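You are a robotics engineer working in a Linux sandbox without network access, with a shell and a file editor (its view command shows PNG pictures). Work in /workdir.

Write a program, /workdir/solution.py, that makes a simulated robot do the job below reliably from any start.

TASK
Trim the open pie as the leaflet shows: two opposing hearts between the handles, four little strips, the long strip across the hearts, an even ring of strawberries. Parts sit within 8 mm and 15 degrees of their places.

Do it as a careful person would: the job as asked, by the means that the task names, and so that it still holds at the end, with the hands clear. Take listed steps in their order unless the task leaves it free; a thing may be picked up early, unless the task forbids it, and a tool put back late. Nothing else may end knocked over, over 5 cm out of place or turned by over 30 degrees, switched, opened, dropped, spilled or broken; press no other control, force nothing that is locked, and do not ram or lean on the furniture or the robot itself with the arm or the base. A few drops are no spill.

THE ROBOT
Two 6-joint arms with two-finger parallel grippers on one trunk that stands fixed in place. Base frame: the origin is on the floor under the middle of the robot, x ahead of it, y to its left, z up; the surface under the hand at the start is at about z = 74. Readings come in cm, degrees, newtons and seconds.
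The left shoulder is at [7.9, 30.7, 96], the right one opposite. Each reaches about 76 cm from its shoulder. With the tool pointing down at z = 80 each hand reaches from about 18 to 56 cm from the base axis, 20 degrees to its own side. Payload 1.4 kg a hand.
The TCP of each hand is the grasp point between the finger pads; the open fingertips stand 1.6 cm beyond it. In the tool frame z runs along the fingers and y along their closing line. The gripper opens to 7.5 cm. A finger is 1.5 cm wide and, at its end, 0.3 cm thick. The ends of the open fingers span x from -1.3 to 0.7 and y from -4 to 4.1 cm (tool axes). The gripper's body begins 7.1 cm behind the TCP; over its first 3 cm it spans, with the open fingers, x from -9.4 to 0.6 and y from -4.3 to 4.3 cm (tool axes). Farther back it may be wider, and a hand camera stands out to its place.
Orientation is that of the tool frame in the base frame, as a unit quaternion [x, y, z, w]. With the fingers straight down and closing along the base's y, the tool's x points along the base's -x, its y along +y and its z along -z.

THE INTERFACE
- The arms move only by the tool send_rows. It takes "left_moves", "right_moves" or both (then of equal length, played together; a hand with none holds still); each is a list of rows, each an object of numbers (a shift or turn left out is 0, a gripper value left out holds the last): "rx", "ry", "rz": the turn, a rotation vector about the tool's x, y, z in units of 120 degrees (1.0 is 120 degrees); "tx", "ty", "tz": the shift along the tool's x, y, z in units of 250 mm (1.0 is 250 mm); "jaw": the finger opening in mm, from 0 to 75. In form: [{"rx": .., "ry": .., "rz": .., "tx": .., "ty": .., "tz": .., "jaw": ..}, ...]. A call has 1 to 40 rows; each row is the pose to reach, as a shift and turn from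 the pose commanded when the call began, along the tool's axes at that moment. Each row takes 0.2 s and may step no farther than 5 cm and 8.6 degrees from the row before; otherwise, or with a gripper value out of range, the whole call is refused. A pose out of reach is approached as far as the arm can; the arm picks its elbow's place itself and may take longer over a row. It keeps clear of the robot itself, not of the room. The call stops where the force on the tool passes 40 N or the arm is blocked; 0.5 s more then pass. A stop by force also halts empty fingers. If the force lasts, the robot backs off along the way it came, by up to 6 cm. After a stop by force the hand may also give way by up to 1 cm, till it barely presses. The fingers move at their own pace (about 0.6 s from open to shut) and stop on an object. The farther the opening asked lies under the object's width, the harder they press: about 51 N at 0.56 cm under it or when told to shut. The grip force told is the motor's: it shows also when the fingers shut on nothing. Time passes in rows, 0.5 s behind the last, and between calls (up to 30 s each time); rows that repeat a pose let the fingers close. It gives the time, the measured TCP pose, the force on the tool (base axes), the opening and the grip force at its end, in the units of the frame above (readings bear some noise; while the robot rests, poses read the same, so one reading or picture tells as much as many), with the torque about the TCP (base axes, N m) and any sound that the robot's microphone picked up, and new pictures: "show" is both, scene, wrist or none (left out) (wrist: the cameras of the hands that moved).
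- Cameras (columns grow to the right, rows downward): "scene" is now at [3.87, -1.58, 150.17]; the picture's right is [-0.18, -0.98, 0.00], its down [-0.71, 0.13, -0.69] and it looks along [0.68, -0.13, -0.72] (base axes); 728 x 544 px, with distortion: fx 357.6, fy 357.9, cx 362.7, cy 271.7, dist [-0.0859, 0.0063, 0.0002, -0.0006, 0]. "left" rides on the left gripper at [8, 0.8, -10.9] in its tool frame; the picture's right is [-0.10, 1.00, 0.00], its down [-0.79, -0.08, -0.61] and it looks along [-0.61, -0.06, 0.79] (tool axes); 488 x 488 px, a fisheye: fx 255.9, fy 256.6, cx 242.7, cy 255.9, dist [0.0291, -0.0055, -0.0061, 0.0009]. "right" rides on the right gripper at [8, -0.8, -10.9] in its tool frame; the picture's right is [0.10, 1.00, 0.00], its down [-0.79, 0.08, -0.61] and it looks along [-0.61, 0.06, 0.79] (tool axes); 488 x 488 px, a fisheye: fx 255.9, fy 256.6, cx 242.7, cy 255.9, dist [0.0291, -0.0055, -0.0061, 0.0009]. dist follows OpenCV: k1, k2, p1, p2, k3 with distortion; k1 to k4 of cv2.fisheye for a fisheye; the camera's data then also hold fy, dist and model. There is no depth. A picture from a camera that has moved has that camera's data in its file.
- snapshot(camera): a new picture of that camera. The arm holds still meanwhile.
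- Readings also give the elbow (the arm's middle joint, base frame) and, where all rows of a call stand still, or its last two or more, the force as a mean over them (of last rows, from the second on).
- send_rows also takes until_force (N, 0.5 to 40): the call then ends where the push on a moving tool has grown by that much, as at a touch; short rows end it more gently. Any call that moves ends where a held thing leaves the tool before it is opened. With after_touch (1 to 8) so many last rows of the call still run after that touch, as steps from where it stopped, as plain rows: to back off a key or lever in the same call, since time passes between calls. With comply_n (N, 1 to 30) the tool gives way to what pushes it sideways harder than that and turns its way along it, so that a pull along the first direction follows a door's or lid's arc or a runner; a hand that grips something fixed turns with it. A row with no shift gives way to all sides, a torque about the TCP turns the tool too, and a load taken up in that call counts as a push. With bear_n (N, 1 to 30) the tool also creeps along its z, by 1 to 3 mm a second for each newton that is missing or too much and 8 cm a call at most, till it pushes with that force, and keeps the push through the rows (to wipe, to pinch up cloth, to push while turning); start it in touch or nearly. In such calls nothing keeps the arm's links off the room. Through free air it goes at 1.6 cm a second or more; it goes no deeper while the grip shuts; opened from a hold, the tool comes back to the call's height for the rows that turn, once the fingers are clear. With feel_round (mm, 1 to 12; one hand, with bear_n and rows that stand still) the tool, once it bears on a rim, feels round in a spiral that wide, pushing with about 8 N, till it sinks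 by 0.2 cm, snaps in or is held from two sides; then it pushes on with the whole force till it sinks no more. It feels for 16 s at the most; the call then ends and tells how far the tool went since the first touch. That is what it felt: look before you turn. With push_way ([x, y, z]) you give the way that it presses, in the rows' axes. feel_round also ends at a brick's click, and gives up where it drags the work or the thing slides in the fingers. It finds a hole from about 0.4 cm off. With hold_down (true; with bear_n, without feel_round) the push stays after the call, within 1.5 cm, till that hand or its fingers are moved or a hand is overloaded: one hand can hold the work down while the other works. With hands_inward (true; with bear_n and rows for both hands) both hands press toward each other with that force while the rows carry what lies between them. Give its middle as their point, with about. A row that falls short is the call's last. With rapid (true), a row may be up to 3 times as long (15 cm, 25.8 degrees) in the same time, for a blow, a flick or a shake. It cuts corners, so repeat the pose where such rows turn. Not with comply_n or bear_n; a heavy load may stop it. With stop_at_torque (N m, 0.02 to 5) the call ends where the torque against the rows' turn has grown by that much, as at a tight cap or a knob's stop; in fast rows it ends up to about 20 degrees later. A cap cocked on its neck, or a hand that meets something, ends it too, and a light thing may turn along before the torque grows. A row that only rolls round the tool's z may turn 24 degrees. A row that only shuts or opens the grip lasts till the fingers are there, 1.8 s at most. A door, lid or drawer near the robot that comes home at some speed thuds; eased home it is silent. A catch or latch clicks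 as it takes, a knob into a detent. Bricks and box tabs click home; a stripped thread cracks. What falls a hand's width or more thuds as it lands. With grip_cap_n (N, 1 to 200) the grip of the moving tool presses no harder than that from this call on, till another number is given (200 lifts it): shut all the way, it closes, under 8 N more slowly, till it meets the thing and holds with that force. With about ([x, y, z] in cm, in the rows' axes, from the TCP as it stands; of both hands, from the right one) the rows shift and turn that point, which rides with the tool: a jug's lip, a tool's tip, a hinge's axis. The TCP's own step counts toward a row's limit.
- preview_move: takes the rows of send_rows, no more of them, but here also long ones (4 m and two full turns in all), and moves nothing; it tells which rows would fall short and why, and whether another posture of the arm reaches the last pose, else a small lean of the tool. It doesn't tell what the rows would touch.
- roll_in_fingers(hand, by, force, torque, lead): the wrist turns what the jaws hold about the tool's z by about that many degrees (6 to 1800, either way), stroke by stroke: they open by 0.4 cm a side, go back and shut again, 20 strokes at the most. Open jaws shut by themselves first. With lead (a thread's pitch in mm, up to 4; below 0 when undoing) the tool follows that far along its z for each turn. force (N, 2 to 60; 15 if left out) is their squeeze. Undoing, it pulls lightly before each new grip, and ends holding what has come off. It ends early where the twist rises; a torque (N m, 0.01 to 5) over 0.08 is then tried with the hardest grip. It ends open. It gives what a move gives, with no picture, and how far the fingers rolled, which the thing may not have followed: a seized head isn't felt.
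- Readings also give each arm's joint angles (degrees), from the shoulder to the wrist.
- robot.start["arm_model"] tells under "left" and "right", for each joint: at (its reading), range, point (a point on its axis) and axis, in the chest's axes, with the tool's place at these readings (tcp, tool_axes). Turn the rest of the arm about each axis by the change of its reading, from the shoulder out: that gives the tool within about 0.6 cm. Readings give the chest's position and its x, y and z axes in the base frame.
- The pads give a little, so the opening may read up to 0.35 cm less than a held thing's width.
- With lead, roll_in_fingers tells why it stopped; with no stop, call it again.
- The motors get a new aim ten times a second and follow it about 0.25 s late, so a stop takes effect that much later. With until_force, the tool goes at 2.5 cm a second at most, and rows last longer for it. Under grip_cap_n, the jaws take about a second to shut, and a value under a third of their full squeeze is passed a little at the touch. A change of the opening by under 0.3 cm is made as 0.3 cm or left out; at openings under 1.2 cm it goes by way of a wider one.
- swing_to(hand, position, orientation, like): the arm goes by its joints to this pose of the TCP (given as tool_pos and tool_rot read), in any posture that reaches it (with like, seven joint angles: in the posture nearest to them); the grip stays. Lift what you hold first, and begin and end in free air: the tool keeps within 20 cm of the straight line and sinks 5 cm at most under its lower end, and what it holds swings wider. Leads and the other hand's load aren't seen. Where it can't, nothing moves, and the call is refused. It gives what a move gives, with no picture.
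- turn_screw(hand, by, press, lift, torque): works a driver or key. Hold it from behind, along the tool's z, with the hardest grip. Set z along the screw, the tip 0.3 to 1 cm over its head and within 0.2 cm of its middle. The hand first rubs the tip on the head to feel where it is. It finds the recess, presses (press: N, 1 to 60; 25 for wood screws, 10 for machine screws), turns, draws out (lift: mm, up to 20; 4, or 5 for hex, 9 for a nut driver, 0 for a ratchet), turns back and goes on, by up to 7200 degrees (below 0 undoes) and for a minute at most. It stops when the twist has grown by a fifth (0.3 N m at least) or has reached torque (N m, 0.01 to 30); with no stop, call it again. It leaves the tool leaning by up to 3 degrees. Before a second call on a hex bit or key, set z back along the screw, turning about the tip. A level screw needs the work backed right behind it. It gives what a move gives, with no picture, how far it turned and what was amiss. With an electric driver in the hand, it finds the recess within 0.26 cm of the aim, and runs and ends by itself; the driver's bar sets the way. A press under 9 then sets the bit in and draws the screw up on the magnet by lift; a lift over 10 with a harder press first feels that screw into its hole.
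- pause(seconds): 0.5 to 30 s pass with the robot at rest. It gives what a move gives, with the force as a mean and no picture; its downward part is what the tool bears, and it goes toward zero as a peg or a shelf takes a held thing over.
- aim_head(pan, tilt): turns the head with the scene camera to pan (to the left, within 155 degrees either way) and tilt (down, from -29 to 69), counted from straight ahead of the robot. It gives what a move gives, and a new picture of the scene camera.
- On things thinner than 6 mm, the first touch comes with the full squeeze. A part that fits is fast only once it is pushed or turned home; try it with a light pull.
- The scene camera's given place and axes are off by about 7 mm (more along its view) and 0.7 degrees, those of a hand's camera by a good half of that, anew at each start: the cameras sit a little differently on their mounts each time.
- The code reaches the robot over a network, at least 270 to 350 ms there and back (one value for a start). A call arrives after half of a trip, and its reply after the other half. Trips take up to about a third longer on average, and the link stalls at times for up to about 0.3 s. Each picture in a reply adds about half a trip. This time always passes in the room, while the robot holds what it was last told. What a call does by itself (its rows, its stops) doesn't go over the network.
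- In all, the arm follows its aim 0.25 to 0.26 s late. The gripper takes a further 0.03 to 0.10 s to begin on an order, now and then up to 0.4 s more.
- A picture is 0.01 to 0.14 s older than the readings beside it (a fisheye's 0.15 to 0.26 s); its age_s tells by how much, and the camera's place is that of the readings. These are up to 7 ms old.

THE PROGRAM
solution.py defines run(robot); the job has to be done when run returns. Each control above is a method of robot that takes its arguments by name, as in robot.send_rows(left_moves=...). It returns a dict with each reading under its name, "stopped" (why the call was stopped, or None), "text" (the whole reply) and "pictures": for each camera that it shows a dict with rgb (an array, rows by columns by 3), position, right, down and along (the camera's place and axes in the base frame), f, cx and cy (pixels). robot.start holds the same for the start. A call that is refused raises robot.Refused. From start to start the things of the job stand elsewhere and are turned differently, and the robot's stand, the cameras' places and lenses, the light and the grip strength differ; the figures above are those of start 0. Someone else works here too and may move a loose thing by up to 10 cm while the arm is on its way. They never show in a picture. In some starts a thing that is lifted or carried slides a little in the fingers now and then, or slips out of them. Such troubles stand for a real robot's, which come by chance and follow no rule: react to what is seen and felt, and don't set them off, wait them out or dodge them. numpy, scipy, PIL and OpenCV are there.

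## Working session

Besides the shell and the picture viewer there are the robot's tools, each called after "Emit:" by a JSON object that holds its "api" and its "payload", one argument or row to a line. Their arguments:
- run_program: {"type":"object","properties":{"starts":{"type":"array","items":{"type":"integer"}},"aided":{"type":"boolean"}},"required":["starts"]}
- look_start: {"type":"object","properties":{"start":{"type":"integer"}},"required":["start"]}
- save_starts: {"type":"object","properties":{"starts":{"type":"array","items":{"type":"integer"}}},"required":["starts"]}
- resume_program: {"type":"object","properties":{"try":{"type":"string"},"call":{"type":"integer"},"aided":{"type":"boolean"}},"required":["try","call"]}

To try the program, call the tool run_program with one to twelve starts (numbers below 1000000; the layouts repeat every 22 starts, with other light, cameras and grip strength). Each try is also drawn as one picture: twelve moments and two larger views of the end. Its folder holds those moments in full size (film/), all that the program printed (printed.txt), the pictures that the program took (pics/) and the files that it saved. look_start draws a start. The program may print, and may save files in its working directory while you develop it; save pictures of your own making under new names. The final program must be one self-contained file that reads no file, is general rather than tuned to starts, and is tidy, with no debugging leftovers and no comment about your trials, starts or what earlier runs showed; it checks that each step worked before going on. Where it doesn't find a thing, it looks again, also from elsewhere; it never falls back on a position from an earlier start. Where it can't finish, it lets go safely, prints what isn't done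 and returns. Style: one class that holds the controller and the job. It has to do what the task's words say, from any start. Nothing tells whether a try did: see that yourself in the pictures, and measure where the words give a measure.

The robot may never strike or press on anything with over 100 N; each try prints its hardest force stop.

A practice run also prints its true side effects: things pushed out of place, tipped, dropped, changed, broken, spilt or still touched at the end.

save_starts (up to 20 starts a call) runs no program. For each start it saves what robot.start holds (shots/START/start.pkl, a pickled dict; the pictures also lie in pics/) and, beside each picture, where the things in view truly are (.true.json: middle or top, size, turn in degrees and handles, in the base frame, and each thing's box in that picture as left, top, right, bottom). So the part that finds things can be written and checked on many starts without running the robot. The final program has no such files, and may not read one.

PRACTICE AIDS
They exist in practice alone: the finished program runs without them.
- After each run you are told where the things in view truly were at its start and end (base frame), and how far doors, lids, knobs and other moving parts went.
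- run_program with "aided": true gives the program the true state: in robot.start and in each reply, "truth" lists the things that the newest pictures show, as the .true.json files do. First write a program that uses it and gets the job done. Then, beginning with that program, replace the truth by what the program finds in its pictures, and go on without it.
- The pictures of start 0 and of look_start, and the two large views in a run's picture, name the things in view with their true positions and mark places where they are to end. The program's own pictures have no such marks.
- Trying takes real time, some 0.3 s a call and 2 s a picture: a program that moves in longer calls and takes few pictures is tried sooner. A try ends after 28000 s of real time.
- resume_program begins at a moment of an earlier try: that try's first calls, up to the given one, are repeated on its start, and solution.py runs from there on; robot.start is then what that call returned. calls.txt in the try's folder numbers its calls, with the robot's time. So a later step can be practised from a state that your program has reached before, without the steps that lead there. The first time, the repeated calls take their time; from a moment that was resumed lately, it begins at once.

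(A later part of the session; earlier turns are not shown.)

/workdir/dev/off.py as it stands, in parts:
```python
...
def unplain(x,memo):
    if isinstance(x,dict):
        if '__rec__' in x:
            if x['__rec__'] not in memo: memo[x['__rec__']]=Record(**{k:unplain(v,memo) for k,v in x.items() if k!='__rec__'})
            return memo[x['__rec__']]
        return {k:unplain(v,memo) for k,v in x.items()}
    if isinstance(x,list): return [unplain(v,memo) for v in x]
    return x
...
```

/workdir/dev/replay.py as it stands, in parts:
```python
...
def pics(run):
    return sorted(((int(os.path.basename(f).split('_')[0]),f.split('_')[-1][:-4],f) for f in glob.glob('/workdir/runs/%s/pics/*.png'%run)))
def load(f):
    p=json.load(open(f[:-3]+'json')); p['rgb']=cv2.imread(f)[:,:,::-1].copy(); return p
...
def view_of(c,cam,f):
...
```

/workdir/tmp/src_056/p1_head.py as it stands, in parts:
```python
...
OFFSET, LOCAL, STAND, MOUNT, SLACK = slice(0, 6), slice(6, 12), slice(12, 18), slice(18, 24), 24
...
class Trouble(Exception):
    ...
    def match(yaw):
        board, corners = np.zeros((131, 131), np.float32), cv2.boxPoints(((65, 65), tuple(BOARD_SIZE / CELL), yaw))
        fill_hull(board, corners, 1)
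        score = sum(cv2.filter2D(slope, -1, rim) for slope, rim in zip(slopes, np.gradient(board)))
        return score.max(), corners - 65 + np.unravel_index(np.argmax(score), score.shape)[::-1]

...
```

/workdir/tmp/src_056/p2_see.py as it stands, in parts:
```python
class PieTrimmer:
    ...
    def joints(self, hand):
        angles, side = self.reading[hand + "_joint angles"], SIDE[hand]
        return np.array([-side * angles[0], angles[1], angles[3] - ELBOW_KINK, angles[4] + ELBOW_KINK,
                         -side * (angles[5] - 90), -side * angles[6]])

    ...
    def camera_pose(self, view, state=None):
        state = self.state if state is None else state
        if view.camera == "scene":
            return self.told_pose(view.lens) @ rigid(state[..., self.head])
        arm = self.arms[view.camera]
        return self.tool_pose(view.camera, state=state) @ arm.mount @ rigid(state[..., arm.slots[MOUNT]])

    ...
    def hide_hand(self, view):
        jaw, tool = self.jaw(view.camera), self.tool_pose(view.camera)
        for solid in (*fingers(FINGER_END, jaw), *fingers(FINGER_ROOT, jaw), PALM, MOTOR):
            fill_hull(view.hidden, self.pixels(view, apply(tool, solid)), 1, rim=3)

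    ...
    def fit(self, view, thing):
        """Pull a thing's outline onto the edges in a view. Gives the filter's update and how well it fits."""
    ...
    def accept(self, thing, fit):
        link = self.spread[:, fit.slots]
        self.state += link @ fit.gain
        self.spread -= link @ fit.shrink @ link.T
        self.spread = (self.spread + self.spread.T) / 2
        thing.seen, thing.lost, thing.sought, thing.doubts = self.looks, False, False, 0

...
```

```bash
cd /workdir && awk '{if($1>=337&&$1<=392) print $0, $2-p; p=$2}' runs/056_start219/calls.txt | paste - - ; ls runs/056_start219/pics/*.png | sed 's/.*\///' | sort -n | awk -F_ '$1>384&&$1<445' | tr '\n' ' '; cat dev/devlog.py | head -80; ls runs | tr '\n' ' ' | cut -c1-3000
```

```text
337 906.0 s aim_head 2.4	338 910.7 s send_rows 4.7
339 915.2 s send_rows 4.5	340 921.2 s send_rows 6
341 927.7 s send_rows 6.5	342 931.0 s send_rows 3.3
343 935.2 s send_rows 4.2	344 938.8 s send_rows 3.6
345 945.9 s send_rows 7.1	346 948.8 s send_rows 2.9
347 953.0 s send_rows 4.2	348 959.2 s send_rows 6.2
349 962.1 s send_rows 2.9	350 964.8 s send_rows 2.7
351 966.6 s send_rows 1.8	352 968.5 s send_rows 1.9
353 970.4 s send_rows 1.9	354 971.9 s send_rows 1.5
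355 973.2 s send_rows 1.3	356 974.5 s pause 1.3
357 977.2 s send_rows 2.7	358 981.1 s send_rows 3.9
359 984.2 s send_rows 3.1	360 986.4 s send_rows 2.2
361 988.3 s send_rows 1.9	362 989.7 s send_rows 1.4
363 992.4 s send_rows 2.7	364 998.3 s send_rows 5.9
365 1001.3 s send_rows 3	366 1004.4 s send_rows 3.1
367 1007.9 s send_rows 3.5	368 1009.7 s send_rows 1.8
369 1011.6 s send_rows 1.9	370 1013.1 s send_rows 1.5
371 1014.3 s send_rows 1.2	372 1015.7 s pause 1.4
373 1017.0 s pause 1.3	374 1018.4 s pause 1.4
375 1019.9 s send_rows 1.5	376 1021.3 s send_rows 1.4
377 1022.6 s send_rows 1.3	378 1023.9 s pause 1.3
379 1026.6 s send_rows 2.7	380 1033.6 s send_rows 7
381 1036.4 s send_rows 2.8	382 1038.5 s send_rows 2.1
383 1040.4 s send_rows 1.9	384 1041.8 s send_rows 1.4
385 1044.5 s send_rows 2.7	386 1048.4 s send_rows 3.9
387 1051.5 s send_rows 3.1	388 1054.5 s send_rows 3
389 1059.4 s send_rows 4.9	390 1063.3 s send_rows 3.9
391 1064.9 s aim_head 1.6	392 1066.9 s aim_head 2
385_scene.png 387_right.png 388_right.png 389_right.png 390_right.png 391_right.png 392_right.png 393_right.png 394_right.png 395_right.png 396_right.png 398_right.png 406_right.png 407_right.png 408_right.png 412_right.png 413_right.png 414_right.png 415_right.png 429_right.png 430_right.png 431_right.png 435_right.png 436_right.png 437_right.png 438_right.png 442_scene.png 443_scene.png 444_scene.png 

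import pickle, time, traceback, os
LIMIT, SEARCHES = 3000, 8
np.set_printoptions(precision=2, suppress=True, linewidth=200)
NAME = {'thick pastry heart': 'heart', 'little pastry strip': 'little strip', 'long pastry strip': 'long strip', 'hulled strawberry': 'berry', 'open strawberry pie': 'pie'}


def wrap(angle, period=360.0):
    return (angle + period / 2) % period - period / 2


def plain(x):
    if isinstance(x, Record):
        return {'__rec__': id(x), **{k: plain(v) for k, v in x.__dict__.items()}}
    if isinstance(x, dict):
        return {k: plain(v) for k, v in x.items()}
    if isinstance(x, list):
        return [plain(v) for v in x]
    return x


class Dev(PieTrimmer):
    n = 0
    stage = ''
    maps = None

    def say(self, *a):
        print('%3d %5.1f' % (self.n, self.reading['t']), *a, flush=True)

    def name(self, t):
        return 'pie' if t is self.pie else '%s%d' % (t.kind.replace(' ', '_'), self.parts.index(t))

    def call(self, control, **a):
        self.n += 1
        if self.reading['t'] > LIMIT:
            raise TimeoutError('dev time limit')
        super().call(control, **a)
        self.calls = getattr(self, 'calls', [])
        self.calls.append(dict(n=self.n, control=control, stage=self.stage, cmd={h: self.arms[h].command.copy() for h in HANDS}, hands=[h for h in HANDS if h + '_moves' in a],
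                               r={k: v for k, v in self.reading.items() if k != 'pictures'}))
        if self.reading['stopped']:
            self.say('STOPPED', self.reading['stopped'])

    def dump(self, name):
        d = {k: v for k, v in self.__dict__.items() if k not in ('robot', 'calls', 'ground', 'table', 'clutter', 'reserved', 'red_board', 'maps')}
        d['reading'] = dict(self.reading, pictures={c: {k: v for k, v in p.items() if k != 'rgb'} for c, p in self.reading['pictures'].items()})
        d['maps'] = [cv2.imencode('.png', m.astype(np.uint8))[1] for m in (self.ground > 74.1, self.table, self.clutter, self.reserved, self.red_board)]
        pickle.dump(plain(d), open(name, 'wb'))

    def study(self, view):
        self.dump('s%03d_%s.pkl' % (self.n, view.camera))
        before = [t.lost for t in (self.pie, *self.parts)]
        cam = self.camera_pose(view)
        t0 = time.process_time()
        super().study(view)
        now = self.camera_pose(view)
        ch = [('-' if t.lost else '+') + self.name(t) for t, b in zip((self.pie, *self.parts), before) if t.lost != b]
        held = view.camera != 'scene' and self.arms[view.camera].held
        self.say('   look', view.camera, self.stage, '%.1fs' % (time.process_time() - t0), 'cam', unrigid(inverse(cam) @ now), 'seen', sum(t.seen == self.looks for t in self.parts), 'pie' * (self.pie.seen == self.looks), *ch,
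                 *(('held', held.thing.seen == self.looks, self.state[held.thing.slots]) if held else ()))

    def truth_of(self, t):
        T = [x for x in self.reading.get('truth') or [] if NAME.get(x['name']) == t.kind]
        if T:
            x = min(T, key=lambda x: length(self.position(t)[:2] - x['centre'][:2]))
            return 'true %s yaw %s tilt %s' % (x['centre'], x['yaw'], x['tilt'])
        return ''

    def reach(self, hand, pose, **o):
        super().reach(hand, pose, **o)
        if VERBOSE:
            self.say('      reach err', self.tool_pose(hand)[:3, 3] - pose[:3, 3], unrigid(inverse(pose) @ self.tool_pose(hand))[3:], 'F', self.reading[hand + '_ft_force'])

    def settle(self, hand, pose):
        super().settle(hand, pose)
        self.say('     settled', self.tool_pose(hand)[:3, 3] - pose[:3, 3])

    def set_jaw(self, hand, *a):
        super().set_jaw(hand, *a)
002_start1 004_start8 005_start8 006_start8 007_start8 008_start0 009_start0 010_start13 011_start20 011_start8 011_start9 012_start0 013_start0 014_start1 014_start2 015_start0 015_start3 016_start0 016_start1 016_start3 016_start5 017_start0 017_start1 017_start3 017_start5 018_start0 018_start1 018_start2 018_start3 018_start4 018_start6 019_start0 019_start1 019_start2 019_start3 019_start4 019_start6 019_start7 019_start9 020_start0 020_start1 020_start2 020_start3 020_start4 020_start6 020_start7 020_start9 021_start0 021_start1 021_start2 021_start3 021_start4 021_start6 021_start7 021_start9 022_start0 022_start1 022_start2 022_start3 022_start4 022_start6 022_start7 022_start9 023_start0 023_start1 023_start10 023_start11 023_start2 023_start3 023_start4 023_start5 023_start6 023_start7 023_start8 023_start9 024_start0 024_start1 024_start2 024_start3 024_start4 024_start5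 025_start0 025_start10 025_start11 025_start12 025_start16 025_start31 025_start38 025_start4 025_start5 025_start6 025_start7 025_start9 026_start0 026_start1 026_start10 026_start11 026_start13 026_start14 026_start2 026_start3 026_start4 026_start6 026_start7 026_start9 027_start0 027_start10 027_start11 027_start6 027_start7 027_start9 028_start0 028_start10 028_start16 028_start5 028_start7 029_start0 029_start1 029_start10 029_start11 029_start2 029_start3 029_start4 029_start5 029_start6 029_start7 029_start8 029_start9 030_start11 030_start2 030_start3 030_start5 030_start7 031_start11 031_start2 031_start3 031_start5 031_start7 031_start8 032_start11 032_start2 032_start3 032_start5 032_start7 032_start8 033_start2 033_start3 034_start2 034_start3 034_start4 035_start11 035_start2 035_start3 035_start5 035_start7 035_start8 036_start0 036_start1 036_start10 036_start11 036_start2 036_start3 036_start4 036_start5 036_start6 036_start7 036_start8 036_start9 037_start1 037_start2 037_start27 037_start3 037_start5 037_start7 037_start8 037_start9 038_start0 038_start12 038_start13 038_start14 038_start15 038_start16 038_start17 038_start18 038_start19 038_start20 038_start21 038_start4 039_start0 039_start1 039_start13 039_start2 039_start3 039_start6 039_start7 039_start9 040_start0 040_start10 040_start11 040_start16 040_start3 040_start9 041_start1 041_start10 041_start11 041_start2 041_start27 041_start3 041_start38 041_start5 041_start6 041_start7 041_start8 041_start9 042_start56 042_start57 042_start58 042_start59 042_start60 042_start61 042_start62 042_start63 042_start64 042_start65 042_start66 042_start70 043_start45 043_start46 043_start47 043_start48 043_start49 043_start50 043_start51 043_start52 043_start53 043_start54 043_start55 043_start65 044_start10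 044_start46 044_start48 044_start5 044_start51 044_start53 044_start55 044_start60 044_start64 044_start8 045_start8 046_start10 046_start46 046_start5 046_start53 046_start55 046_start60 046_start64 046_start8 047_start100 047_start101 047_start102 047_start103 047_start104 047_start105 047_start106
```

```bash
cd /workdir && cat > tmp/r219d.py <<'E'
import sys; sys.path.insert(0,'/workdir/dev')
from replay import *
import copy
def load413():
    d=unplain(pickle.load(open('/workdir/tmp/c219_413.pkl','rb')),{}); c=object.__new__(PieTrimmer); c.__dict__.update(d); c.robot=None; return c
P={n:(cam,f) for n,cam,f in pics('056_start219')}
ims=[]
for n in (413,414,415,429):
    c=load413(); v=view_of(c,*P[n]); c.hide_hand(v); arm=c.arms['right']; sl=arm.slots[LOCAL]
    c0=c.camera_pose(v); s0=c.state.copy(); S0=c.spread.copy(); best=None
    for d1 in (-2,0,2,4,6):
      for d2 in (-4,0,4):
        c.state=s0.copy(); c.spread=S0.copy(); c.state[sl[1]]+=d1; c.state[sl[2]]+=d2; c.spread[sl,sl]+=np.array([.5,1,2,2,.5,.5])**2
        m=[]
        for t in (c.pie,*c.parts[:6]):
            f=c.fit(v,t); m.append(f.misfit)
            if f.gain is not None and f.misfit<.45: c.accept(t,f)
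        if best is None or np.mean(m)<best[0]: best=np.mean(m),c.state.copy()
    c.state=best[1]
    print(n,'q',c.joints('right').round(1),'misfit %.2f'%best[0],'dq',(c.state-s0)[sl]+(c.state-s0)[arm.slots[OFFSET]],'cam shift',c.camera_pose(v)[:3,3]-c0[:3,3])
print('offset',s0[arm.slots[OFFSET]])
E
python tmp/r219d.py
```

```text
413 q [24.  64.  18.1 81.6  3.8 19.6] misfit 0.11 dq [ 0.05 -0.46  8.33 -0.52  0.03 -0.07] cam shift [-1.63 -0.74 -1.91]
414 q [23.5 66.  24.9 75.5  3.5 19.5] misfit 0.10 dq [ 0.04 -2.7   4.14 -2.75  0.12 -0.11] cam shift [-0.2  -0.09  0.26]
415 q [23.3 64.5 23.8 76.5  3.3 19.5] misfit 0.10 dq [ 0.08 -2.39  5.19 -2.5   0.22  0.06] cam shift [-0.54 -0.19 -0.2 ]
429 q [23.1 66.2 17.8 82.8  2.9 19.7] misfit 0.14 dq [-0.   -3.34  9.02 -3.33  0.03 -0.03] cam shift [-1.05 -0.46 -0.66]
offset [0.22 0.33 0.18 5.02 0.02 1.76]
```

```bash
cd /workdir && sed -n 80,200p dev/devlog.py; ls runs/047_start100 | head -12; grep -m8 look runs/047_start100/log.txt; ls runs | sed 's/_.*//' | uniq -c | tail -14
```

```text
        super().set_jaw(hand, *a)
        self.grips = getattr(self, 'grips', []) + ['%d/%d' % (self.jaw(hand) * 100 + .5, self.reading[hand + '_grip_force'] * 10 + .5)]

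    def feels_grip(self, hand, least):
        ok = super().feels_grip(hand, least)
        self.grips = getattr(self, 'grips', []) + ['(%d/%d)' % (self.jaw(hand) * 100 + .5, self.reading[hand + '_grip_force'] * 10 + .5)]
        return ok

    def pinch(self, hand, hold, *a):
        self.grips = []
        ok = super().pinch(hand, hold, *a)
        self.say('     grip', ok, 'w%.2f' % hold.width, *self.grips)
        return ok

    def let_go(self, hand, **o):
        self.say('     letgo', self.jaw(hand), self.reading[hand + '_grip_force'])
        super().let_go(hand, **o)

    def pick(self, m):
        tool = m.start @ m.hold.tool
        tilt = lambda p: np.degrees(np.arccos(-p[2, 2]))
        self.say('PICK', self.name(m.thing), m.hand, 'cost %.1f' % m.cost, 'at', m.start[:3, 3], 'lying' * int(m.start[2, 2] < .8), 'to', m.goal[:3, 3], 'tilt %.0f/%.0f' % (tilt(tool), tilt(m.goal @ m.hold.tool)), 'slant %.2f' % tool[2, 1], 'w %.2f' % m.hold.width, 'jaw %.1f' % m.hold.jaw, 'q', self.joints_for(m.hand, tool).round())
        self.stage = 'pick'
        super().pick(m)

    def draw_nearer(self, m):
        self.say('RAKE', self.name(m.thing), self.position(m.thing), 'r %.1f' % min(self.reaches(self.position(m.thing))), 'lying' * int(self.is_lying(m.thing)), m.way[:3, 3])
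        self.stage = 'rake'
        super().draw_nearer(m)
        self.say('RAKED', self.position(m.thing), 'r %.1f' % min(self.reaches(self.position(m.thing))), 'lying' * int(self.is_lying(m.thing)))

    def put(self, hand, goal):
        t = self.arms[hand].held.thing
        self.stage = 'put'
        super().put(hand, goal)
        i = min((i for i, d in enumerate(DESIGN) if d[0] == t.kind), key=lambda i: self.miss(t, i)[0])
        self.say('PUT', self.name(t), 'seen' if t.seen == self.looks else 'LOST' if t.lost else 'UNSEEN', self.position(t), 'yaw %.0f' % self.yaw(t), 'lying' * int(self.is_lying(t)), 'off', self.position(t) - goal[:3, 3], 'miss %d %.2f %.0f' % (i, *self.miss(t, i)) if self.is_on_pie(t) else '', self.truth_of(t))
        self.stage = ''

    def slide_pie(self, d):
        self.say('SLIDE', d, self.position(self.pie), self.yaw(self.pie))
        self.stage = 'slide'
        super().slide_pie(d)
        self.stage = ''
        self.say('SLID', self.position(self.pie), self.yaw(self.pie), self.pie.lost, self.truth_of(self.pie))

    def survey(self, *a):
        view = super().survey(*a)
        self.say('SURVEYED', *((self.position(self.pie), '%.1f' % self.yaw(self.pie), self.pie.lost, self.truth_of(self.pie)) if self.pie.origin is not None else ()))
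        return view

    def send(self, paths, **o):
        super().send(paths, **o)
        if o.get('pushes'):
            self.say('      loaded', *[(self.tool_pose(h)[:3, 3], (self.arms[h].command - self.joints(h)).round(1), o['pushes'][h].round(1)) for h in paths])

    def search(self):
        self.say('SEARCH', *[self.name(t) for t in self.missing()])
        self.searches = getattr(self, 'searches', 0) + 1
        if self.searches > SEARCHES:
            raise TimeoutError('dev search limit')
        super().search()

    def world(self):
        for t in (self.pie, *self.parts):
            self.say('  ', self.name(t), 'LOST' * t.lost, *((self.position(t), 'yaw %.0f' % self.yaw(t), 'lying' * int(self.is_lying(t)), t.place, '%.2f %.0f' % self.miss(t, t.place) if t.place is not None else '') if t.origin is not None else ()))

    def get_bearings(self, *a):
        super().get_bearings(*a)
        self.world()
        self.dump('world.pkl')
        if STOP == 'bearings':
            raise Trouble('stop')

    def move_pie(self, wanted):
        self.say('MOVE PIE', wanted.__name__)
        if wanted.__name__ == 'way_home':
            self.world()
                self.end_check('before')
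        super().move_pie(wanted)
        self.say('MOVED PIE', self.position(self.pie), 'home', self.home)
        if STOP == 'fetch' and wanted.__name__ == 'way_home':
            raise Trouble('stop')

    def trim(self):
        if STOP != 'fetch':
            super().trim()

    def end_check(self, tag=''):
        if not self.robot.start.get('truth') or STOP == 'fetch':
            return
        self.park()
        T = self.robot.aim_head(pan=-12.0, tilt=58.0)['truth']
        T = [t for t in T if t['centre'][2] > 78]
        pie = dict(centre=np.mean([t['centre'] for t in T], 0), yaw=self.yaw(self.pie))
        for _ in range(5):
            frame = inverse(shift(pie['centre']) @ turn(Z, pie['yaw']))
            out, twist, offs = [], [], []
            for kind, u, v, yaw in DESIGN:
                t = min((t for t in T if NAME.get(t['name']) == kind), key=lambda t: length((frame @ np.r_[t['centre'], 1])[:2] - [u, v]))
                p = (frame @ np.r_[t['centre'], 1])[:2]
                out.append((length(p - [u, v]), abs(wrap(t['yaw'] - pie['yaw'] - yaw, SYMMETRY[kind])) * (kind != 'berry'), t['tilt']))
                offs.append(p - [u, v])
                twist += [wrap(bearing(p) - bearing(np.array([u, v])))] * (kind == 'berry')
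            pie['yaw'] += np.median(twist)
            good = [k for k in range(17) if out[k][0] < 2]
            pie['centre'] = np.array(pie['centre'], float)
            pie['centre'][:2] += inverse(frame)[:2, :2] @ np.mean([offs[k] for k in good], 0)
        out = np.array(out)
        print('TRUE count', len(T))
        out[7 + np.argmax(out[7:, 0]), 0] *= len(T) > 16
        print('TRUE fit', pie['centre'][:2], '%.1f' % pie['yaw'])
        self.say('ERRS', *['%.1f/%d/%d' % tuple(o) for o in out])
        print('TRUE max %.2f cm %.0f deg tilt %.0f' % tuple(out.max(0)), tag, 'pie', self.position(self.pie)[:2], 'home', self.home)

    def run(self):
        t0 = time.time()
        try:
            super().run()
        except Exception:
calls.pkl
calls.txt
end.pkl
film
film.png
log.txt
pics
printed.txt
s003_scene.pkl
s005_left.pkl
s006_left.pkl
s008_left.pkl
  3   4.9    look scene  1.9s cam [ 0.13  0.76  1.37  0.36 -0.48  0.57] seen 17 pie +pie +heart0 +heart1 +little_strip2 +little_strip3 +little_strip4 +little_strip5 +long_strip6 +berry7 +berry8 +berry9 +berry10 +berry11 +berry12 +berry13 +berry14 +berry15 +berry16
  5  19.9    look left  0.1s cam [-0.43 -0.27  0.4  -3.38  0.33 -0.01] seen 6 pie
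  6  25.5    look left  0.1s cam [-0.17  0.14 -0.11 -0.01 -0.17 -0.69] seen 5 
  8  33.8    look left  0.1s cam [-0.04  0.11  0.21 -0.47  0.2  -0.03] seen 7 
  9  38.2    look left  0.1s cam [ 0.02 -0.06  0.05 -0.24 -0.02 -0.06] seen 7 pie
 10  41.4    look left  0.1s cam [-0.03 -0.03 -0.02  0.29  0.15  0.23] seen 7 pie
 13  55.5    look right  0.1s cam [-1.28  0.36  1.41  2.52  2.94 -6.72] seen 3 pie
 14  61.4    look right  0.1s cam [ 0.54 -0.23  0.32 -0.99  0.08  0.32] seen 4 pie
     12 043
     10 044
      1 045
      8 046
     12 047
     12 048
     12 049
     12 050
     12 051
      1 052
      1 053
      1 054
      1 055
     12 056
```

```bash
cd /workdir && cat > tmp/stretch.py <<'E'
import glob,pickle,re,numpy as np,os
rows=[]
for d in sorted(glob.glob('runs/04[0-9]_*')+glob.glob('runs/03[6-9]_*')):
    if not os.path.exists(d+'/calls.pkl') or not os.path.exists(d+'/log.txt'): continue
    C={c['n']:c for c in pickle.load(open(d+'/calls.pkl','rb'))}
    for l in open(d+'/log.txt'):
        m=re.match(r'\s*(\d+)\s+[\d.]+\s+look (left|right) (\w*) ?[\d.]+s cam \[(.*?)\] seen (\d+) ?(pie)?',l)
        if m and int(m[1])>40 and int(m[1]) in C:
            n,h=int(m[1]),m[2]; a=C[n]['r'][h+'_joint angles']; cam=np.array(m[4].split(),float)
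            rows.append((a[3]-13.72,np.linalg.norm(cam[:3]),int(m[5]),m[6] is not None,d[5:],n,m[3],C[n]['r']['t']-C[n-1]['r']['t'],a[1]))
el=np.array([r[0] for r in rows]); cs=np.array([r[1] for r in rows]); seen=np.array([r[2] for r in rows])
for a,b in zip((0,10,14,18,22,26,30,40,60),(10,14,18,22,26,30,40,60,200)):
    k=(el>=a)&(el<b)
    if k.any(): print(a,b,k.sum(),'shift med %.2f p90 %.2f max %.2f'%(np.median(cs[k]),np.percentile(cs[k],90),cs[k].max()),'none seen %.2f'%np.mean(seen[k]==0))
for r in rows:
    if r[0]<27 and (r[1]>.5 or r[2]==0): print('%.0f %.2f'%r[:2],*r[2:7],'%.1f %.0f'%r[7:])
E
python tmp/stretch.py | head -90
```

```text
0 10 36 shift med 0.09 p90 0.27 max 0.59 none seen 0.03
10 14 49 shift med 0.13 p90 0.30 max 0.68 none seen 0.00
14 18 76 shift med 0.07 p90 0.24 max 0.34 none seen 0.14
18 22 116 shift med 0.07 p90 0.23 max 0.55 none seen 0.09
22 26 240 shift med 0.08 p90 0.20 max 1.31 none seen 0.08
26 30 479 shift med 0.08 p90 0.20 max 0.48 none seen 0.09
30 40 2326 shift med 0.08 p90 0.16 max 0.45 none seen 0.04
40 60 5499 shift med 0.07 p90 0.15 max 0.58 none seen 0.01
60 200 7968 shift med 0.06 p90 0.15 max 0.54 none seen 0.01
25 0.20 0 True 036_start1 72 slide 5.3 71
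27 0.02 0 False 036_start1 77 slide 2.4 72
15 0.09 0 False 036_start10 72 slide 5.2 79
16 0.00 0 False 036_start10 77 slide 2.3 81
25 0.01 0 False 036_start5 256  4.9 59
25 0.04 0 False 036_start5 358  4.9 59
26 0.03 0 False 036_start5 481  4.9 59
20 0.10 0 True 036_start9 54 slide 5.2 73
24 0.02 0 False 036_start9 59 slide 2.4 74
27 0.13 0 True 038_start16 57 slide 5.2 70
12 0.68 1 False 038_start4 453 pick 8.1 81
22 0.55 1 False 038_start4 454 pick 2.9 78
25 1.31 1 False 038_start4 456 pick 3.4 78
5 0.59 1 False 038_start4 461 pick 2.8 82
22 0.09 0 False 038_start4 462 pick 4.9 76
21 0.14 0 True 039_start9 51 slide 5.2 73
25 0.02 0 False 039_start9 56 slide 2.3 73
16 0.08 0 False 040_start10 59 slide 5.2 78
18 0.00 0 False 040_start10 64 slide 2.2 80
25 0.16 0 True 040_start10 94 slide 5.0 72
26 0.02 0 False 040_start10 99 slide 2.3 75
27 0.09 0 True 040_start16 52 slide 5.2 70
22 0.13 0 True 040_start9 52 slide 5.2 72
27 0.01 0 False 040_start9 57 slide 2.2 73
16 0.06 0 False 041_start10 61 slide 5.2 79
19 0.00 0 False 041_start10 66 slide 2.2 80
16 0.00 0 False 041_start10 67 slide 2.2 81
9 0.06 0 False 041_start27 307 pick 7.2 82
22 0.15 0 True 041_start9 54 slide 5.3 72
23 0.02 0 False 041_start9 59 slide 2.3 74
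27 0.01 0 False 042_start66 45 slide 2.3 73
26 0.11 0 True 042_start70 55 slide 5.3 70
26 0.10 0 True 043_start48 51 slide 5.2 70
24 0.06 0 True 043_start53 69 slide 5.3 72
27 0.01 0 False 043_start53 74 slide 2.5 73
17 0.06 0 False 043_start54 63 slide 5.2 78
20 0.00 0 False 043_start54 68 slide 2.3 79
17 0.00 0 False 043_start54 69 slide 2.4 80
24 0.02 0 False 043_start54 100 slide 2.3 74
16 0.05 0 False 044_start10 62 slide 5.2 78
16 0.00 0 False 044_start10 67 slide 2.2 80
25 0.08 0 True 044_start53 62 slide 5.3 71
25 0.10 0 True 044_start55 49 slide 4.9 70
14 0.23 0 True 046_start10 82 slide 5.2 78
16 0.03 0 False 046_start10 87 slide 2.3 80
24 0.04 0 False 046_start10 109 slide 5.2 74
24 0.01 0 False 046_start10 114 slide 2.3 77
25 0.04 0 True 046_start10 139 slide 5.0 71
26 0.09 0 True 046_start53 66 slide 5.3 71
26 0.05 0 True 048_start114 52 slide 5.3 70
19 0.26 0 True 048_start120 77 slide 5.4 77
19 0.02 0 False 048_start120 82 slide 2.3 79
22 0.02 0 False 048_start120 105 slide 5.3 76
23 0.02 0 False 048_start120 110 slide 2.5 77
25 0.53 12 True 049_start150 308 put 4.7 64
25 0.13 0 True 049_start154 44 slide 5.3 72
23 0.10 0 True 049_start155 67 slide 5.2 72
```

```bash
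cd /workdir && cat > solution.py <<'E'
import numpy as np
def run(robot):
    r = robot.start
    print(r['t'], r['right_joint angles'], r['right_tool_pos'], r['right_ft_force'])
    print(r['text'][:1500])
    for _ in range(3):
        r = robot.snapshot(camera='right')
        p = r['pictures']['right']
        print('snap', np.round(p['position'], 2), np.round(p['along'], 3))
        r = robot.pause(seconds=0.5)
        print(r['t'], r['right_joint angles'], r['right_tool_pos'], r['right_ft_force'])
E
```

```text
(no output)
```

Emit:
{"api": "resume_program", "payload": {
  "try": "056_start219",
  "call": 364
}}

```text
start 219: the program ran to its end; ended at 1004 s after 6 calls; force stops 0; side effects: none; picture: runs/058_start219/film.png
truly, at the start (base frame, cm): thick pastry heart middle [52.3, 35.3, 75.2], turned -77.0 degrees; thick pastry heart middle [58.2, 26.1, 75.2], turned 48.0 degrees; little pastry strip middle [43.3, 34.6, 75.2], turned 17.0 degrees; little pastry strip middle [45.0, 30.2, 75.2], turned 25.0 degrees; little pastry strip middle [46.7, 25.8, 75.2], turned 17.0 degrees; little pastry strip middle [48.4, 21.4, 75.2], turned 25.0 degrees; long pastry strip middle [53.5, 18.0, 75.2], turned 23.0 degrees; hulled strawberry middle [59.9, -58.0, 75.7], turned 63.0 degrees; hulled strawberry middle [43.0, -26.2, 75.7], turned -52.0 degrees; hulled strawberry middle [72.8, -27.4, 75.7], turned -90.0 degrees; hulled strawberry middle [67.9, -31.9, 75.7], turned -176.0 degrees; hulled strawberry middle [61.9, -41.6, 76.5], turned -154.0 degrees; hulled strawberry middle [42.3, -20.7, 75.7], turned -59.0 degrees; hulled strawberry middle [40.7, -32.0, 75.7], turned -134.0 degrees; hulled strawberry middle [55.1, -40.2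, 76.5], turned 64.0 degrees; hulled strawberry middle [60.2, -47.9, 76.5], turned -58.0 degrees
truly, at the end (base frame, cm): thick pastry heart middle [47.0, -2.4, 78.7], turned -90.0 degrees; thick pastry heart middle [47.2, -8.0, 78.7], turned 89.0 degrees; little pastry strip middle [42.2, -2.5, 78.7], turned 62.0 degrees; little pastry strip middle [42.0, -8.0, 78.7], turned -60.0 degrees; little pastry strip middle [51.7, -2.6, 78.7], turned -61.0 degrees; little pastry strip middle [51.8, -8.0, 78.7], turned 61.0 degrees; long pastry strip middle [46.9, -5.2, 79.5], turned -90.0 degrees; hulled strawberry middle [59.9, -58.0, 75.7], turned 63.0 degrees; hulled strawberry middle [47.1, 4.0, 80.0], turned -123.0 degrees; hulled strawberry middle [72.8, -27.4, 75.7], turned -90.0 degrees; hulled strawberry middle [67.9, -31.9, 75.7], turned -176.0 degrees; hulled strawberry middle [52.2, 2.2, 80.0], turned -122.0 degrees; hulled strawberry middle [55.2, -9.4, 79.5], turned 43.0 degrees; hulled strawberry middle [52.3, -12.9, 80.0], turned 131.0 degrees; hulled strawberry middle [55.4, -2.3, 80.0], turned 64.0 degrees; hulled strawberry middle [60.2, -47.9, 76.5], turned -58.0 degrees
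998.3 [24.0, 64.0, 0.0, 32.0, 67.7, 93.7, 19.6] [54.73, -7.93, 86.75] [-10.2, -4.1, -1.2]
t: 998.3
left_tool_pos: [16.95, 50.64, 99.29]
left_tool_rot: [-0.521, 0.853, 0.007, 0.019]
left_ft_force: [0.7, -0.2, 0.6]
left_mean force: [0.3, 0.16, -0.16]
left_wrist_torque: [0.04, 0.03, 0.02]
left_gripper_width: 5.03
left_grip_force: 0.0
left_joint angles: [-62.4, -0.9, 0.0, 102.2, 76.4, 89.5, 0.4]
left_elbow: [6.71, 31.38, 122.41]
right_tool_pos: [54.73, -7.93, 86.75]
right_tool_rot: [-0.034, 0.989, 0.023, 0.144]
right_ft_force: [-10.2, -4.1, -1.2]
right_mean force: [-8.87, -3.95, -0.34]
right_wrist_torque: [-0.03, -0.04, 0.01]
right_gripper_width: 3.49
right_grip_force: 0.1
right_joint angles: [24.0, 64.0, 0.0, 32.0, 67.7, 93.7, 19.6]
right_elbow: [29.5, -19.59, 107.62]
right joints allow a turn about the tool's z of: [100.0, -140.0]
chest position: [-0.01, -0.0, 96.0]
chest axes: [[1.0, 0.0, 0.0], [0.0, 1.0, 0.0], [0.0, 0.0, 1.0]]
head pan, tilt: [15.0, 55.0]
snap [43.93 -9.9  94.35] [ 0.791  0.132 -0.597]
1000.3 [23.9, 64.8, 0.0, 31.3, 68.2, 93.7, 19.6] [54.66, -7.97, 86.28] [-7.6, -3.9, -1.3]
snap [44.06 -9.86 94.46] [ 0.796  0.135 -0.59 ]
1002.2 [23.9, 64.9, 0.0, 31.3, 68.2, 93.7, 19.6] [54.67, -7.98, 86.28] [-7.6, -3.3, -1.2]
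snap [44.07 -9.86 94.46] [ 0.797  0.135 -0.589]
1004.1 [23.9, 64.9, 0.0, 31.2, 68.2, 93.7, 19.6] [54.69, -7.99, 86.29] [-7.9, -3.3, -1.1]
```

```bash
cd /workdir && ls runs/058_start219/pics | head; python - <<'E'
import cv2,glob,numpy as np
F=['runs/056_start219/pics/413_right.png']+sorted(glob.glob('runs/058_start219/pics/*right.png'))
print(F)
cv2.imwrite('tmp/o.png',np.hstack([cv2.imread(f)[::-1,::-1] for f in F[:3]]))
E
```

```text
417_right.json
417_right.png
418_right.json
418_right.png
420_right.json
420_right.png
422_right.json
422_right.png
['runs/056_start219/pics/413_right.png', 'runs/058_start219/pics/417_right.png', 'runs/058_start219/pics/418_right.png', 'runs/058_start219/pics/420_right.png', 'runs/058_start219/pics/422_right.png']
```

View /workdir/tmp/o.png

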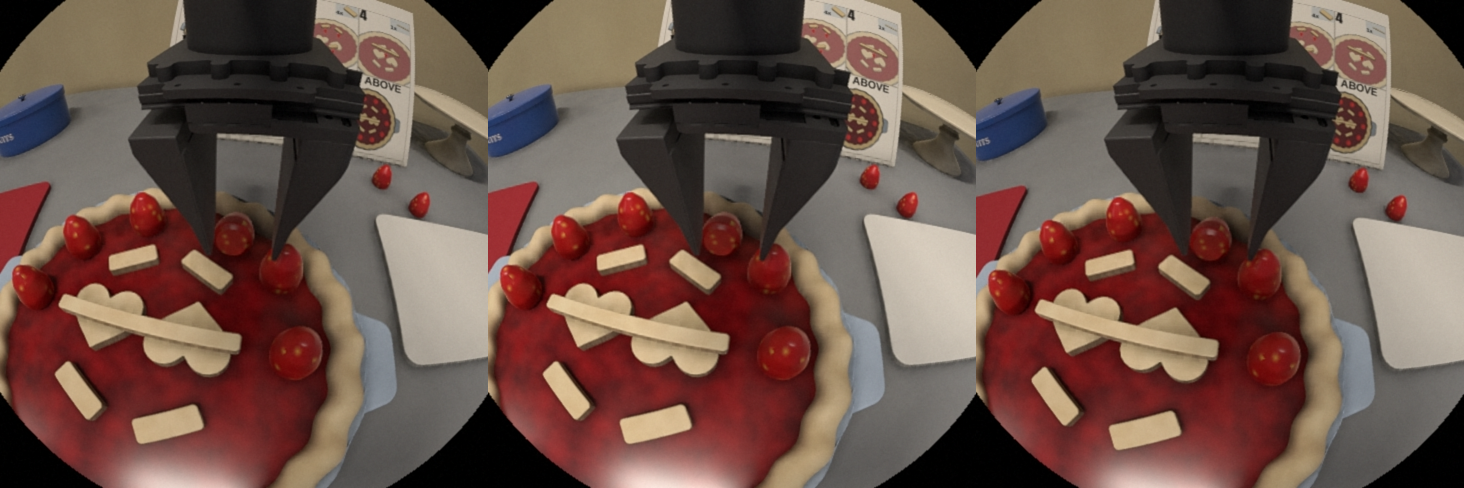

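```bash
cd /workdir && cat > solution.py <<'E'
import numpy as np
def run(robot):
    r = robot.start
    def go(tx, tz):
        rows = [dict(tx=tx * k / 25, tz=tz * k / 25) for k in (0.2, 0.5, 0.8, 1, 1, 1)]
        r = robot.send_rows(right_moves=rows, show='wrist')
        print(tx, tz, r['t'], r['right_joint angles'], r['right_tool_pos'], r['right_ft_force'], r['stopped'])
    for _ in range(6):
        go(1.0, 0.0)
    for _ in range(8):
        go(-1.0, 0.0)
    for _ in range(5):
        go(1.5, 0.0)
E
python - <<'E'
import pickle
s=pickle.load(open('/workdir/shots/219/start.pkl','rb'))
for j in s['arm_model']['right']['joints'] if 'joints' in s['arm_model']['right'] else s['arm_model']['right']: print(j)
E
```

```text
at
range
point
axis
slides
tcp
tool_axes
```

Emit:
{"api": "resume_program", "payload": {
  "try": "056_start219",
  "call": 364
}}

```text
start 219: the program ran to its end; ended at 1040 s after 19 calls; force stops 2, the hardest at 45 N; side effects: tart heart1 is still touched; picture: runs/059_start219/film.png
truly, at the start (base frame, cm): thick pastry heart middle [52.3, 35.3, 75.2], turned -77.0 degrees; thick pastry heart middle [58.2, 26.1, 75.2], turned 48.0 degrees; little pastry strip middle [43.3, 34.6, 75.2], turned 17.0 degrees; little pastry strip middle [45.0, 30.2, 75.2], turned 25.0 degrees; little pastry strip middle [46.7, 25.8, 75.2], turned 17.0 degrees; little pastry strip middle [48.4, 21.4, 75.2], turned 25.0 degrees; long pastry strip middle [53.5, 18.0, 75.2], turned 23.0 degrees; hulled strawberry middle [59.9, -58.0, 75.7], turned 63.0 degrees; hulled strawberry middle [43.0, -26.2, 75.7], turned -52.0 degrees; hulled strawberry middle [72.8, -27.4, 75.7], turned -90.0 degrees; hulled strawberry middle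 [67.9, -31.9, 75.7], turned -176.0 degrees; hulled strawberry middle [61.9, -41.6, 76.5], turned -154.0 degrees; hulled strawberry middle [42.3, -20.7, 75.7], turned -59.0 degrees; hulled strawberry middle [40.7, -32.0, 75.7], turned -134.0 degrees; hulled strawberry middle [55.1, -40.2, 76.5], turned 64.0 degrees; hulled strawberry middle [60.2, -47.9, 76.5], turned -58.0 degrees
truly, at the end (base frame, cm): thick pastry heart middle [47.0, -2.4, 78.7], turned -90.0 degrees; thick pastry heart middle [46.6, -8.0, 78.7], turned 89.0 degrees; little pastry strip middle [42.2, -2.5, 78.7], turned 62.0 degrees; little pastry strip middle [42.0, -8.0, 78.7], turned -60.0 degrees; little pastry strip middle [51.7, -2.6, 78.7], turned -61.0 degrees; little pastry strip middle [51.9, -7.9, 78.7], turned 61.0 degrees; long pastry strip middle [46.6, -5.1, 79.5], turned -101.0 degrees; hulled strawberry middle [59.9, -58.0, 75.7], turned 63.0 degrees; hulled strawberry middle [47.1, 4.0, 80.0], turned -123.0 degrees; hulled strawberry middle [72.8, -27.4, 75.7], turned -90.0 degrees; hulled strawberry middle [67.9, -31.9, 75.7], turned -176.0 degrees; hulled strawberry middle [52.2, 2.2, 80.0], turned -122.0 degrees; hulled strawberry middle [55.3, -9.5, 79.5], turned 38.0 degrees; hulled strawberry middle [51.3, -13.8, 80.0], turned 152.0 degrees; hulled strawberry middle [55.4, -2.3, 80.0], turned 64.0 degrees; hulled strawberry middle [60.2, -47.9, 76.5], turned -58.0 degrees
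1.0 0.0 1000.5 [24.0, 62.0, 0.0, 39.5, 64.4, 93.7, 19.8] [53.65, -8.3, 84.98] [7.3, 3.4, 1.9] None
1.0 0.0 1002.8 [24.2, 58.3, 0.0, 48.1, 60.0, 93.8, 20.1] [52.59, -8.57, 84.31] [6.9, 2.9, 0.1] None
1.0 0.0 1005.0 [24.4, 54.9, 0.0, 54.8, 56.6, 93.8, 20.4] [51.72, -8.81, 84.2] [6.0, 2.2, 0.5] None
1.0 0.0 1007.2 [24.8, 52.4, 0.0, 60.0, 54.0, 93.8, 21.0] [50.77, -8.75, 83.91] [6.2, 1.8, -0.4] None
1.0 0.0 1009.5 [25.3, 50.1, 0.0, 64.7, 51.5, 93.8, 21.4] [49.81, -8.73, 83.71] [6.2, 2.2, -0.2] None
1.0 0.0 1011.8 [25.7, 48.0, 0.0, 69.2, 49.2, 93.8, 21.8] [48.89, -8.77, 83.42] [4.9, 1.8, 0.3] None
-1.0 0.0 1014.0 [25.5, 48.1, 0.0, 65.7, 50.6, 93.8, 21.7] [50.08, -8.44, 84.95] [-4.6, -2.9, -0.3] None
-1.0 0.0 1016.3 [25.3, 50.0, 0.0, 61.7, 52.7, 93.8, 21.6] [50.74, -8.29, 85.21] [-5.9, -2.2, -0.3] None
-1.0 0.0 1018.5 [25.0, 52.6, 0.0, 56.0, 55.6, 93.8, 21.4] [51.74, -8.15, 85.57] [-6.0, -2.7, -0.8] None
-1.0 0.0 1020.8 [24.6, 56.3, 0.0, 48.7, 59.3, 93.8, 21.1] [52.85, -7.98, 85.85] [-6.8, -2.8, 0.1] None
-1.0 0.0 1023.0 [24.0, 60.1, 0.0, 40.7, 63.3, 93.7, 20.6] [53.93, -8.1, 86.15] [-7.5, -3.1, -0.3] None
-1.0 0.0 1025.2 [23.7, 65.4, 0.0, 31.0, 68.4, 93.7, 20.3] [54.65, -8.13, 85.87] [-8.4, -3.4, -1.3] None
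-1.0 0.0 1027.0 [23.7, 69.2, 0.0, 28.8, 69.5, 93.2, 20.2] [54.24, -8.22, 83.5] [2.7, 1.2, -0.8] stopped in row 4 (right hand): the force on the tool passed its limit at 45 N (the readings are from after the stop); the commanded pose is now the measured one
-1.0 0.0 1028.6 [23.6, 70.6, 0.0, 29.9, 68.7, 92.8, 20.2] [53.87, -8.27, 81.79] [5.5, 3.4, -2.0] stopped in row 3 (right hand): the force on the tool passed its limit at 40 N (the readings are from after the stop); the commanded pose is now the measured one
1.5 0.0 1030.8 [24.0, 63.5, 0.0, 44.5, 62.2, 92.8, 20.4] [52.12, -8.7, 81.5] [11.5, 4.1, -0.5] None
1.5 0.0 1033.1 [24.6, 58.3, 0.0, 54.0, 57.6, 92.9, 20.9] [50.8, -8.73, 81.67] [7.2, 2.7, -0.9] None
1.5 0.0 1035.3 [25.3, 54.2, 0.0, 62.2, 53.4, 93.0, 21.6] [49.34, -8.71, 81.48] [5.6, 2.0, 0.5] None
1.5 0.0 1037.6 [25.8, 50.7, 0.0, 68.7, 49.9, 93.2, 22.2] [48.14, -8.79, 81.46] [4.8, 1.2, 0.4] None
1.5 0.0 1039.8 [26.4, 47.5, 0.0, 74.9, 46.2, 93.4, 22.9] [47.01, -8.8, 81.41] [4.6, 2.0, 0.8] None
```

```bash
cd /workdir && cp tmp/final_056.py solution.py && cat > tmp/r219e.py <<'E'
import sys; sys.path.insert(0,'/workdir/dev')
from replay import *
def load413():
    d=unplain(pickle.load(open('/workdir/tmp/c219_413.pkl','rb')),{}); c=object.__new__(PieTrimmer); c.__dict__.update(d); c.robot=None; return c
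P=[p for p in pics('058_start219')][:3]+pics('059_start219')[1:14]
for n,cam,f in P:
    c=load413(); v=view_of(c,cam,f); c.hide_hand(v); arm=c.arms['right']; sl=arm.slots[LOCAL]
    c0=c.camera_pose(v); s0=c.state.copy(); S0=c.spread.copy(); best=None
    for d1 in (-2,0,2):
      for d2 in (0,4,8):
        c.state=s0.copy(); c.spread=S0.copy(); c.state[sl[1]]+=d1; c.state[sl[2]]+=d2; c.spread[sl,sl]+=np.array([.5,1.5,2,1.5,.5,.5])**2
        m=[]
        for t in (c.pie,*c.parts[:6]):
            f=c.fit(v,t); m.append(f.misfit)
            if f.gain is not None and f.misfit<.45: c.accept(t,f)
        if best is None or np.mean(m)<best[0]: best=np.mean(m),c.state.copy()
    c.state=best[1]; c1=c.camera_pose(v)
    print(n,'q',c.joints('right').round(1),'misfit %.2f'%best[0],'dq',((c.state-s0)[sl]+(c.state-s0)[arm.slots[OFFSET]])[1:4],'cam shift',c1[:3,3]-c0[:3,3],'pitch %.1f'%np.degrees(np.arcsin(c1[2,2])-np.arcsin(c0[2,2])))
s=pickle.load(open('/workdir/shots/219/start.pkl','rb')); print(s['arm_model']['right']['range'])
E
python tmp/r219e.py
```

```text
417 q [24.  64.  18.  81.6  3.8 19.6] misfit 0.08 dq [-1.57 10.34 -1.81] cam shift [-1.76 -0.74 -1.94] pitch -6.6
418 q [24.  64.8 18.  82.1  3.8 19.6] misfit 0.09 dq [-2.43 10.15 -2.69] cam shift [-1.5  -0.62 -1.47] pitch -4.7
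420 q [24.  64.8 17.5 82.   3.8 19.6] misfit 0.11 dq [-4.33  9.2  -4.18] cam shift [-0.82 -0.44 -0.23] pitch -0.7
419 q [24.1 62.  25.8 78.1  3.8 19.9] misfit 0.08 dq [-2.3   3.9  -2.41] cam shift [-0.24 -0.16  0.07] pitch 0.8
420 q [24.3 58.3 34.4 73.8  3.8 20.2] misfit 0.07 dq [-1.13  2.48 -1.42] cam shift [-0.22 -0.19 -0.19] pitch 0.2
421 q [24.4 54.9 41.  70.4  3.8 20.4] misfit 0.07 dq [-0.44  1.13 -0.62] cam shift [-0.06 -0.24 -0.14] pitch 0.0
422 q [24.9 52.5 46.1 67.8  3.9 21. ] misfit 0.08 dq [-0.28  0.76 -0.42] cam shift [-0.02 -0.22 -0.11] pitch 0.0
423 q [25.4 50.1 50.9 65.4  3.9 21.5] misfit 0.08 dq [-0.25  0.71 -0.5 ] cam shift [ 0.01 -0.22 -0.13] pitch 0.1
424 q [25.8 48.  55.4 63.   3.9 21.8] misfit 0.09 dq [-0.2   0.53 -0.41] cam shift [ 0.03 -0.19 -0.1 ] pitch 0.1
425 q [25.5 48.1 51.9 64.4  3.9 21.7] misfit 0.08 dq [-0.28  0.35 -0.22] cam shift [-0.02 -0.05  0.02] pitch 0.2
426 q [25.3 50.  47.9 66.6  3.9 21.6] misfit 0.08 dq [-0.33  0.51 -0.3 ] cam shift [-0.1   0.03 -0.  ] pitch 0.2
427 q [25.  52.6 42.2 69.4  3.9 21.5] misfit 0.07 dq [-0.34  0.52 -0.23] cam shift [-0.09 -0.    0.02] pitch 0.1
428 q [24.7 56.2 34.9 73.1  3.9 21.2] misfit 0.07 dq [-1.11  2.06 -1.16] cam shift [-0.23 -0.05 -0.05] pitch 0.3
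429 q [24.1 60.1 26.9 77.1  3.8 20.6] misfit 0.08 dq [-1.8   3.62 -1.79] cam shift [-0.37 -0.14 -0.09] pitch 0.0
430 q [23.7 65.3 17.4 82.2  3.8 20.3] misfit 0.10 dq [-3.61 10.27 -3.64] cam shift [-1.24 -0.52 -0.9 ] pitch -2.8
431 q [23.7 69.3 14.9 83.4  3.3 20.2] misfit 0.17 dq [-4.81 12.88 -4.79] cam shift [-1.47 -0.69 -0.85] pitch -3.2
[[-148.0, 173.0], [-88.0, 118.0], [0.0, 0.0], [2.0, 175.0], [-88.0, 88.0], [2.0, 178.0], [-118.0, 118.0]]
```

```bash
cd /workdir && python - <<'E'
import cv2,glob,numpy as np,json
F=sorted(glob.glob('runs/058_start219/pics/*right.png'))+['runs/059_start219/pics/430_right.png','runs/059_start219/pics/429_right.png']
I=[cv2.imread(f)[::-1,::-1].copy() for f in F]
for f,i in zip(F,I):
    j=json.load(open(f[:-3]+'json')); print(f,np.round(j['position'],2),np.round(j['along'],3))
    for y in (150,250,350): i[y,:]=(0,255,255)
cv2.imwrite('tmp/o.png',np.vstack([np.hstack(I[:3]),np.hstack(I[3:])]))
E
```

```text
runs/058_start219/pics/417_right.png [44.06 -9.84 94.84] [ 0.802  0.138 -0.581]
runs/058_start219/pics/418_right.png [43.93 -9.9  94.35] [ 0.791  0.132 -0.597]
runs/058_start219/pics/420_right.png [44.06 -9.86 94.46] [ 0.796  0.135 -0.59 ]
runs/058_start219/pics/422_right.png [44.07 -9.86 94.46] [ 0.797  0.135 -0.589]
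runs/059_start219/pics/430_right.png [44.09 -9.88 94.21] [ 0.793  0.122 -0.596]
runs/059_start219/pics/429_right.png [43.29 -9.88 94.32] [ 0.8    0.126 -0.587]
```

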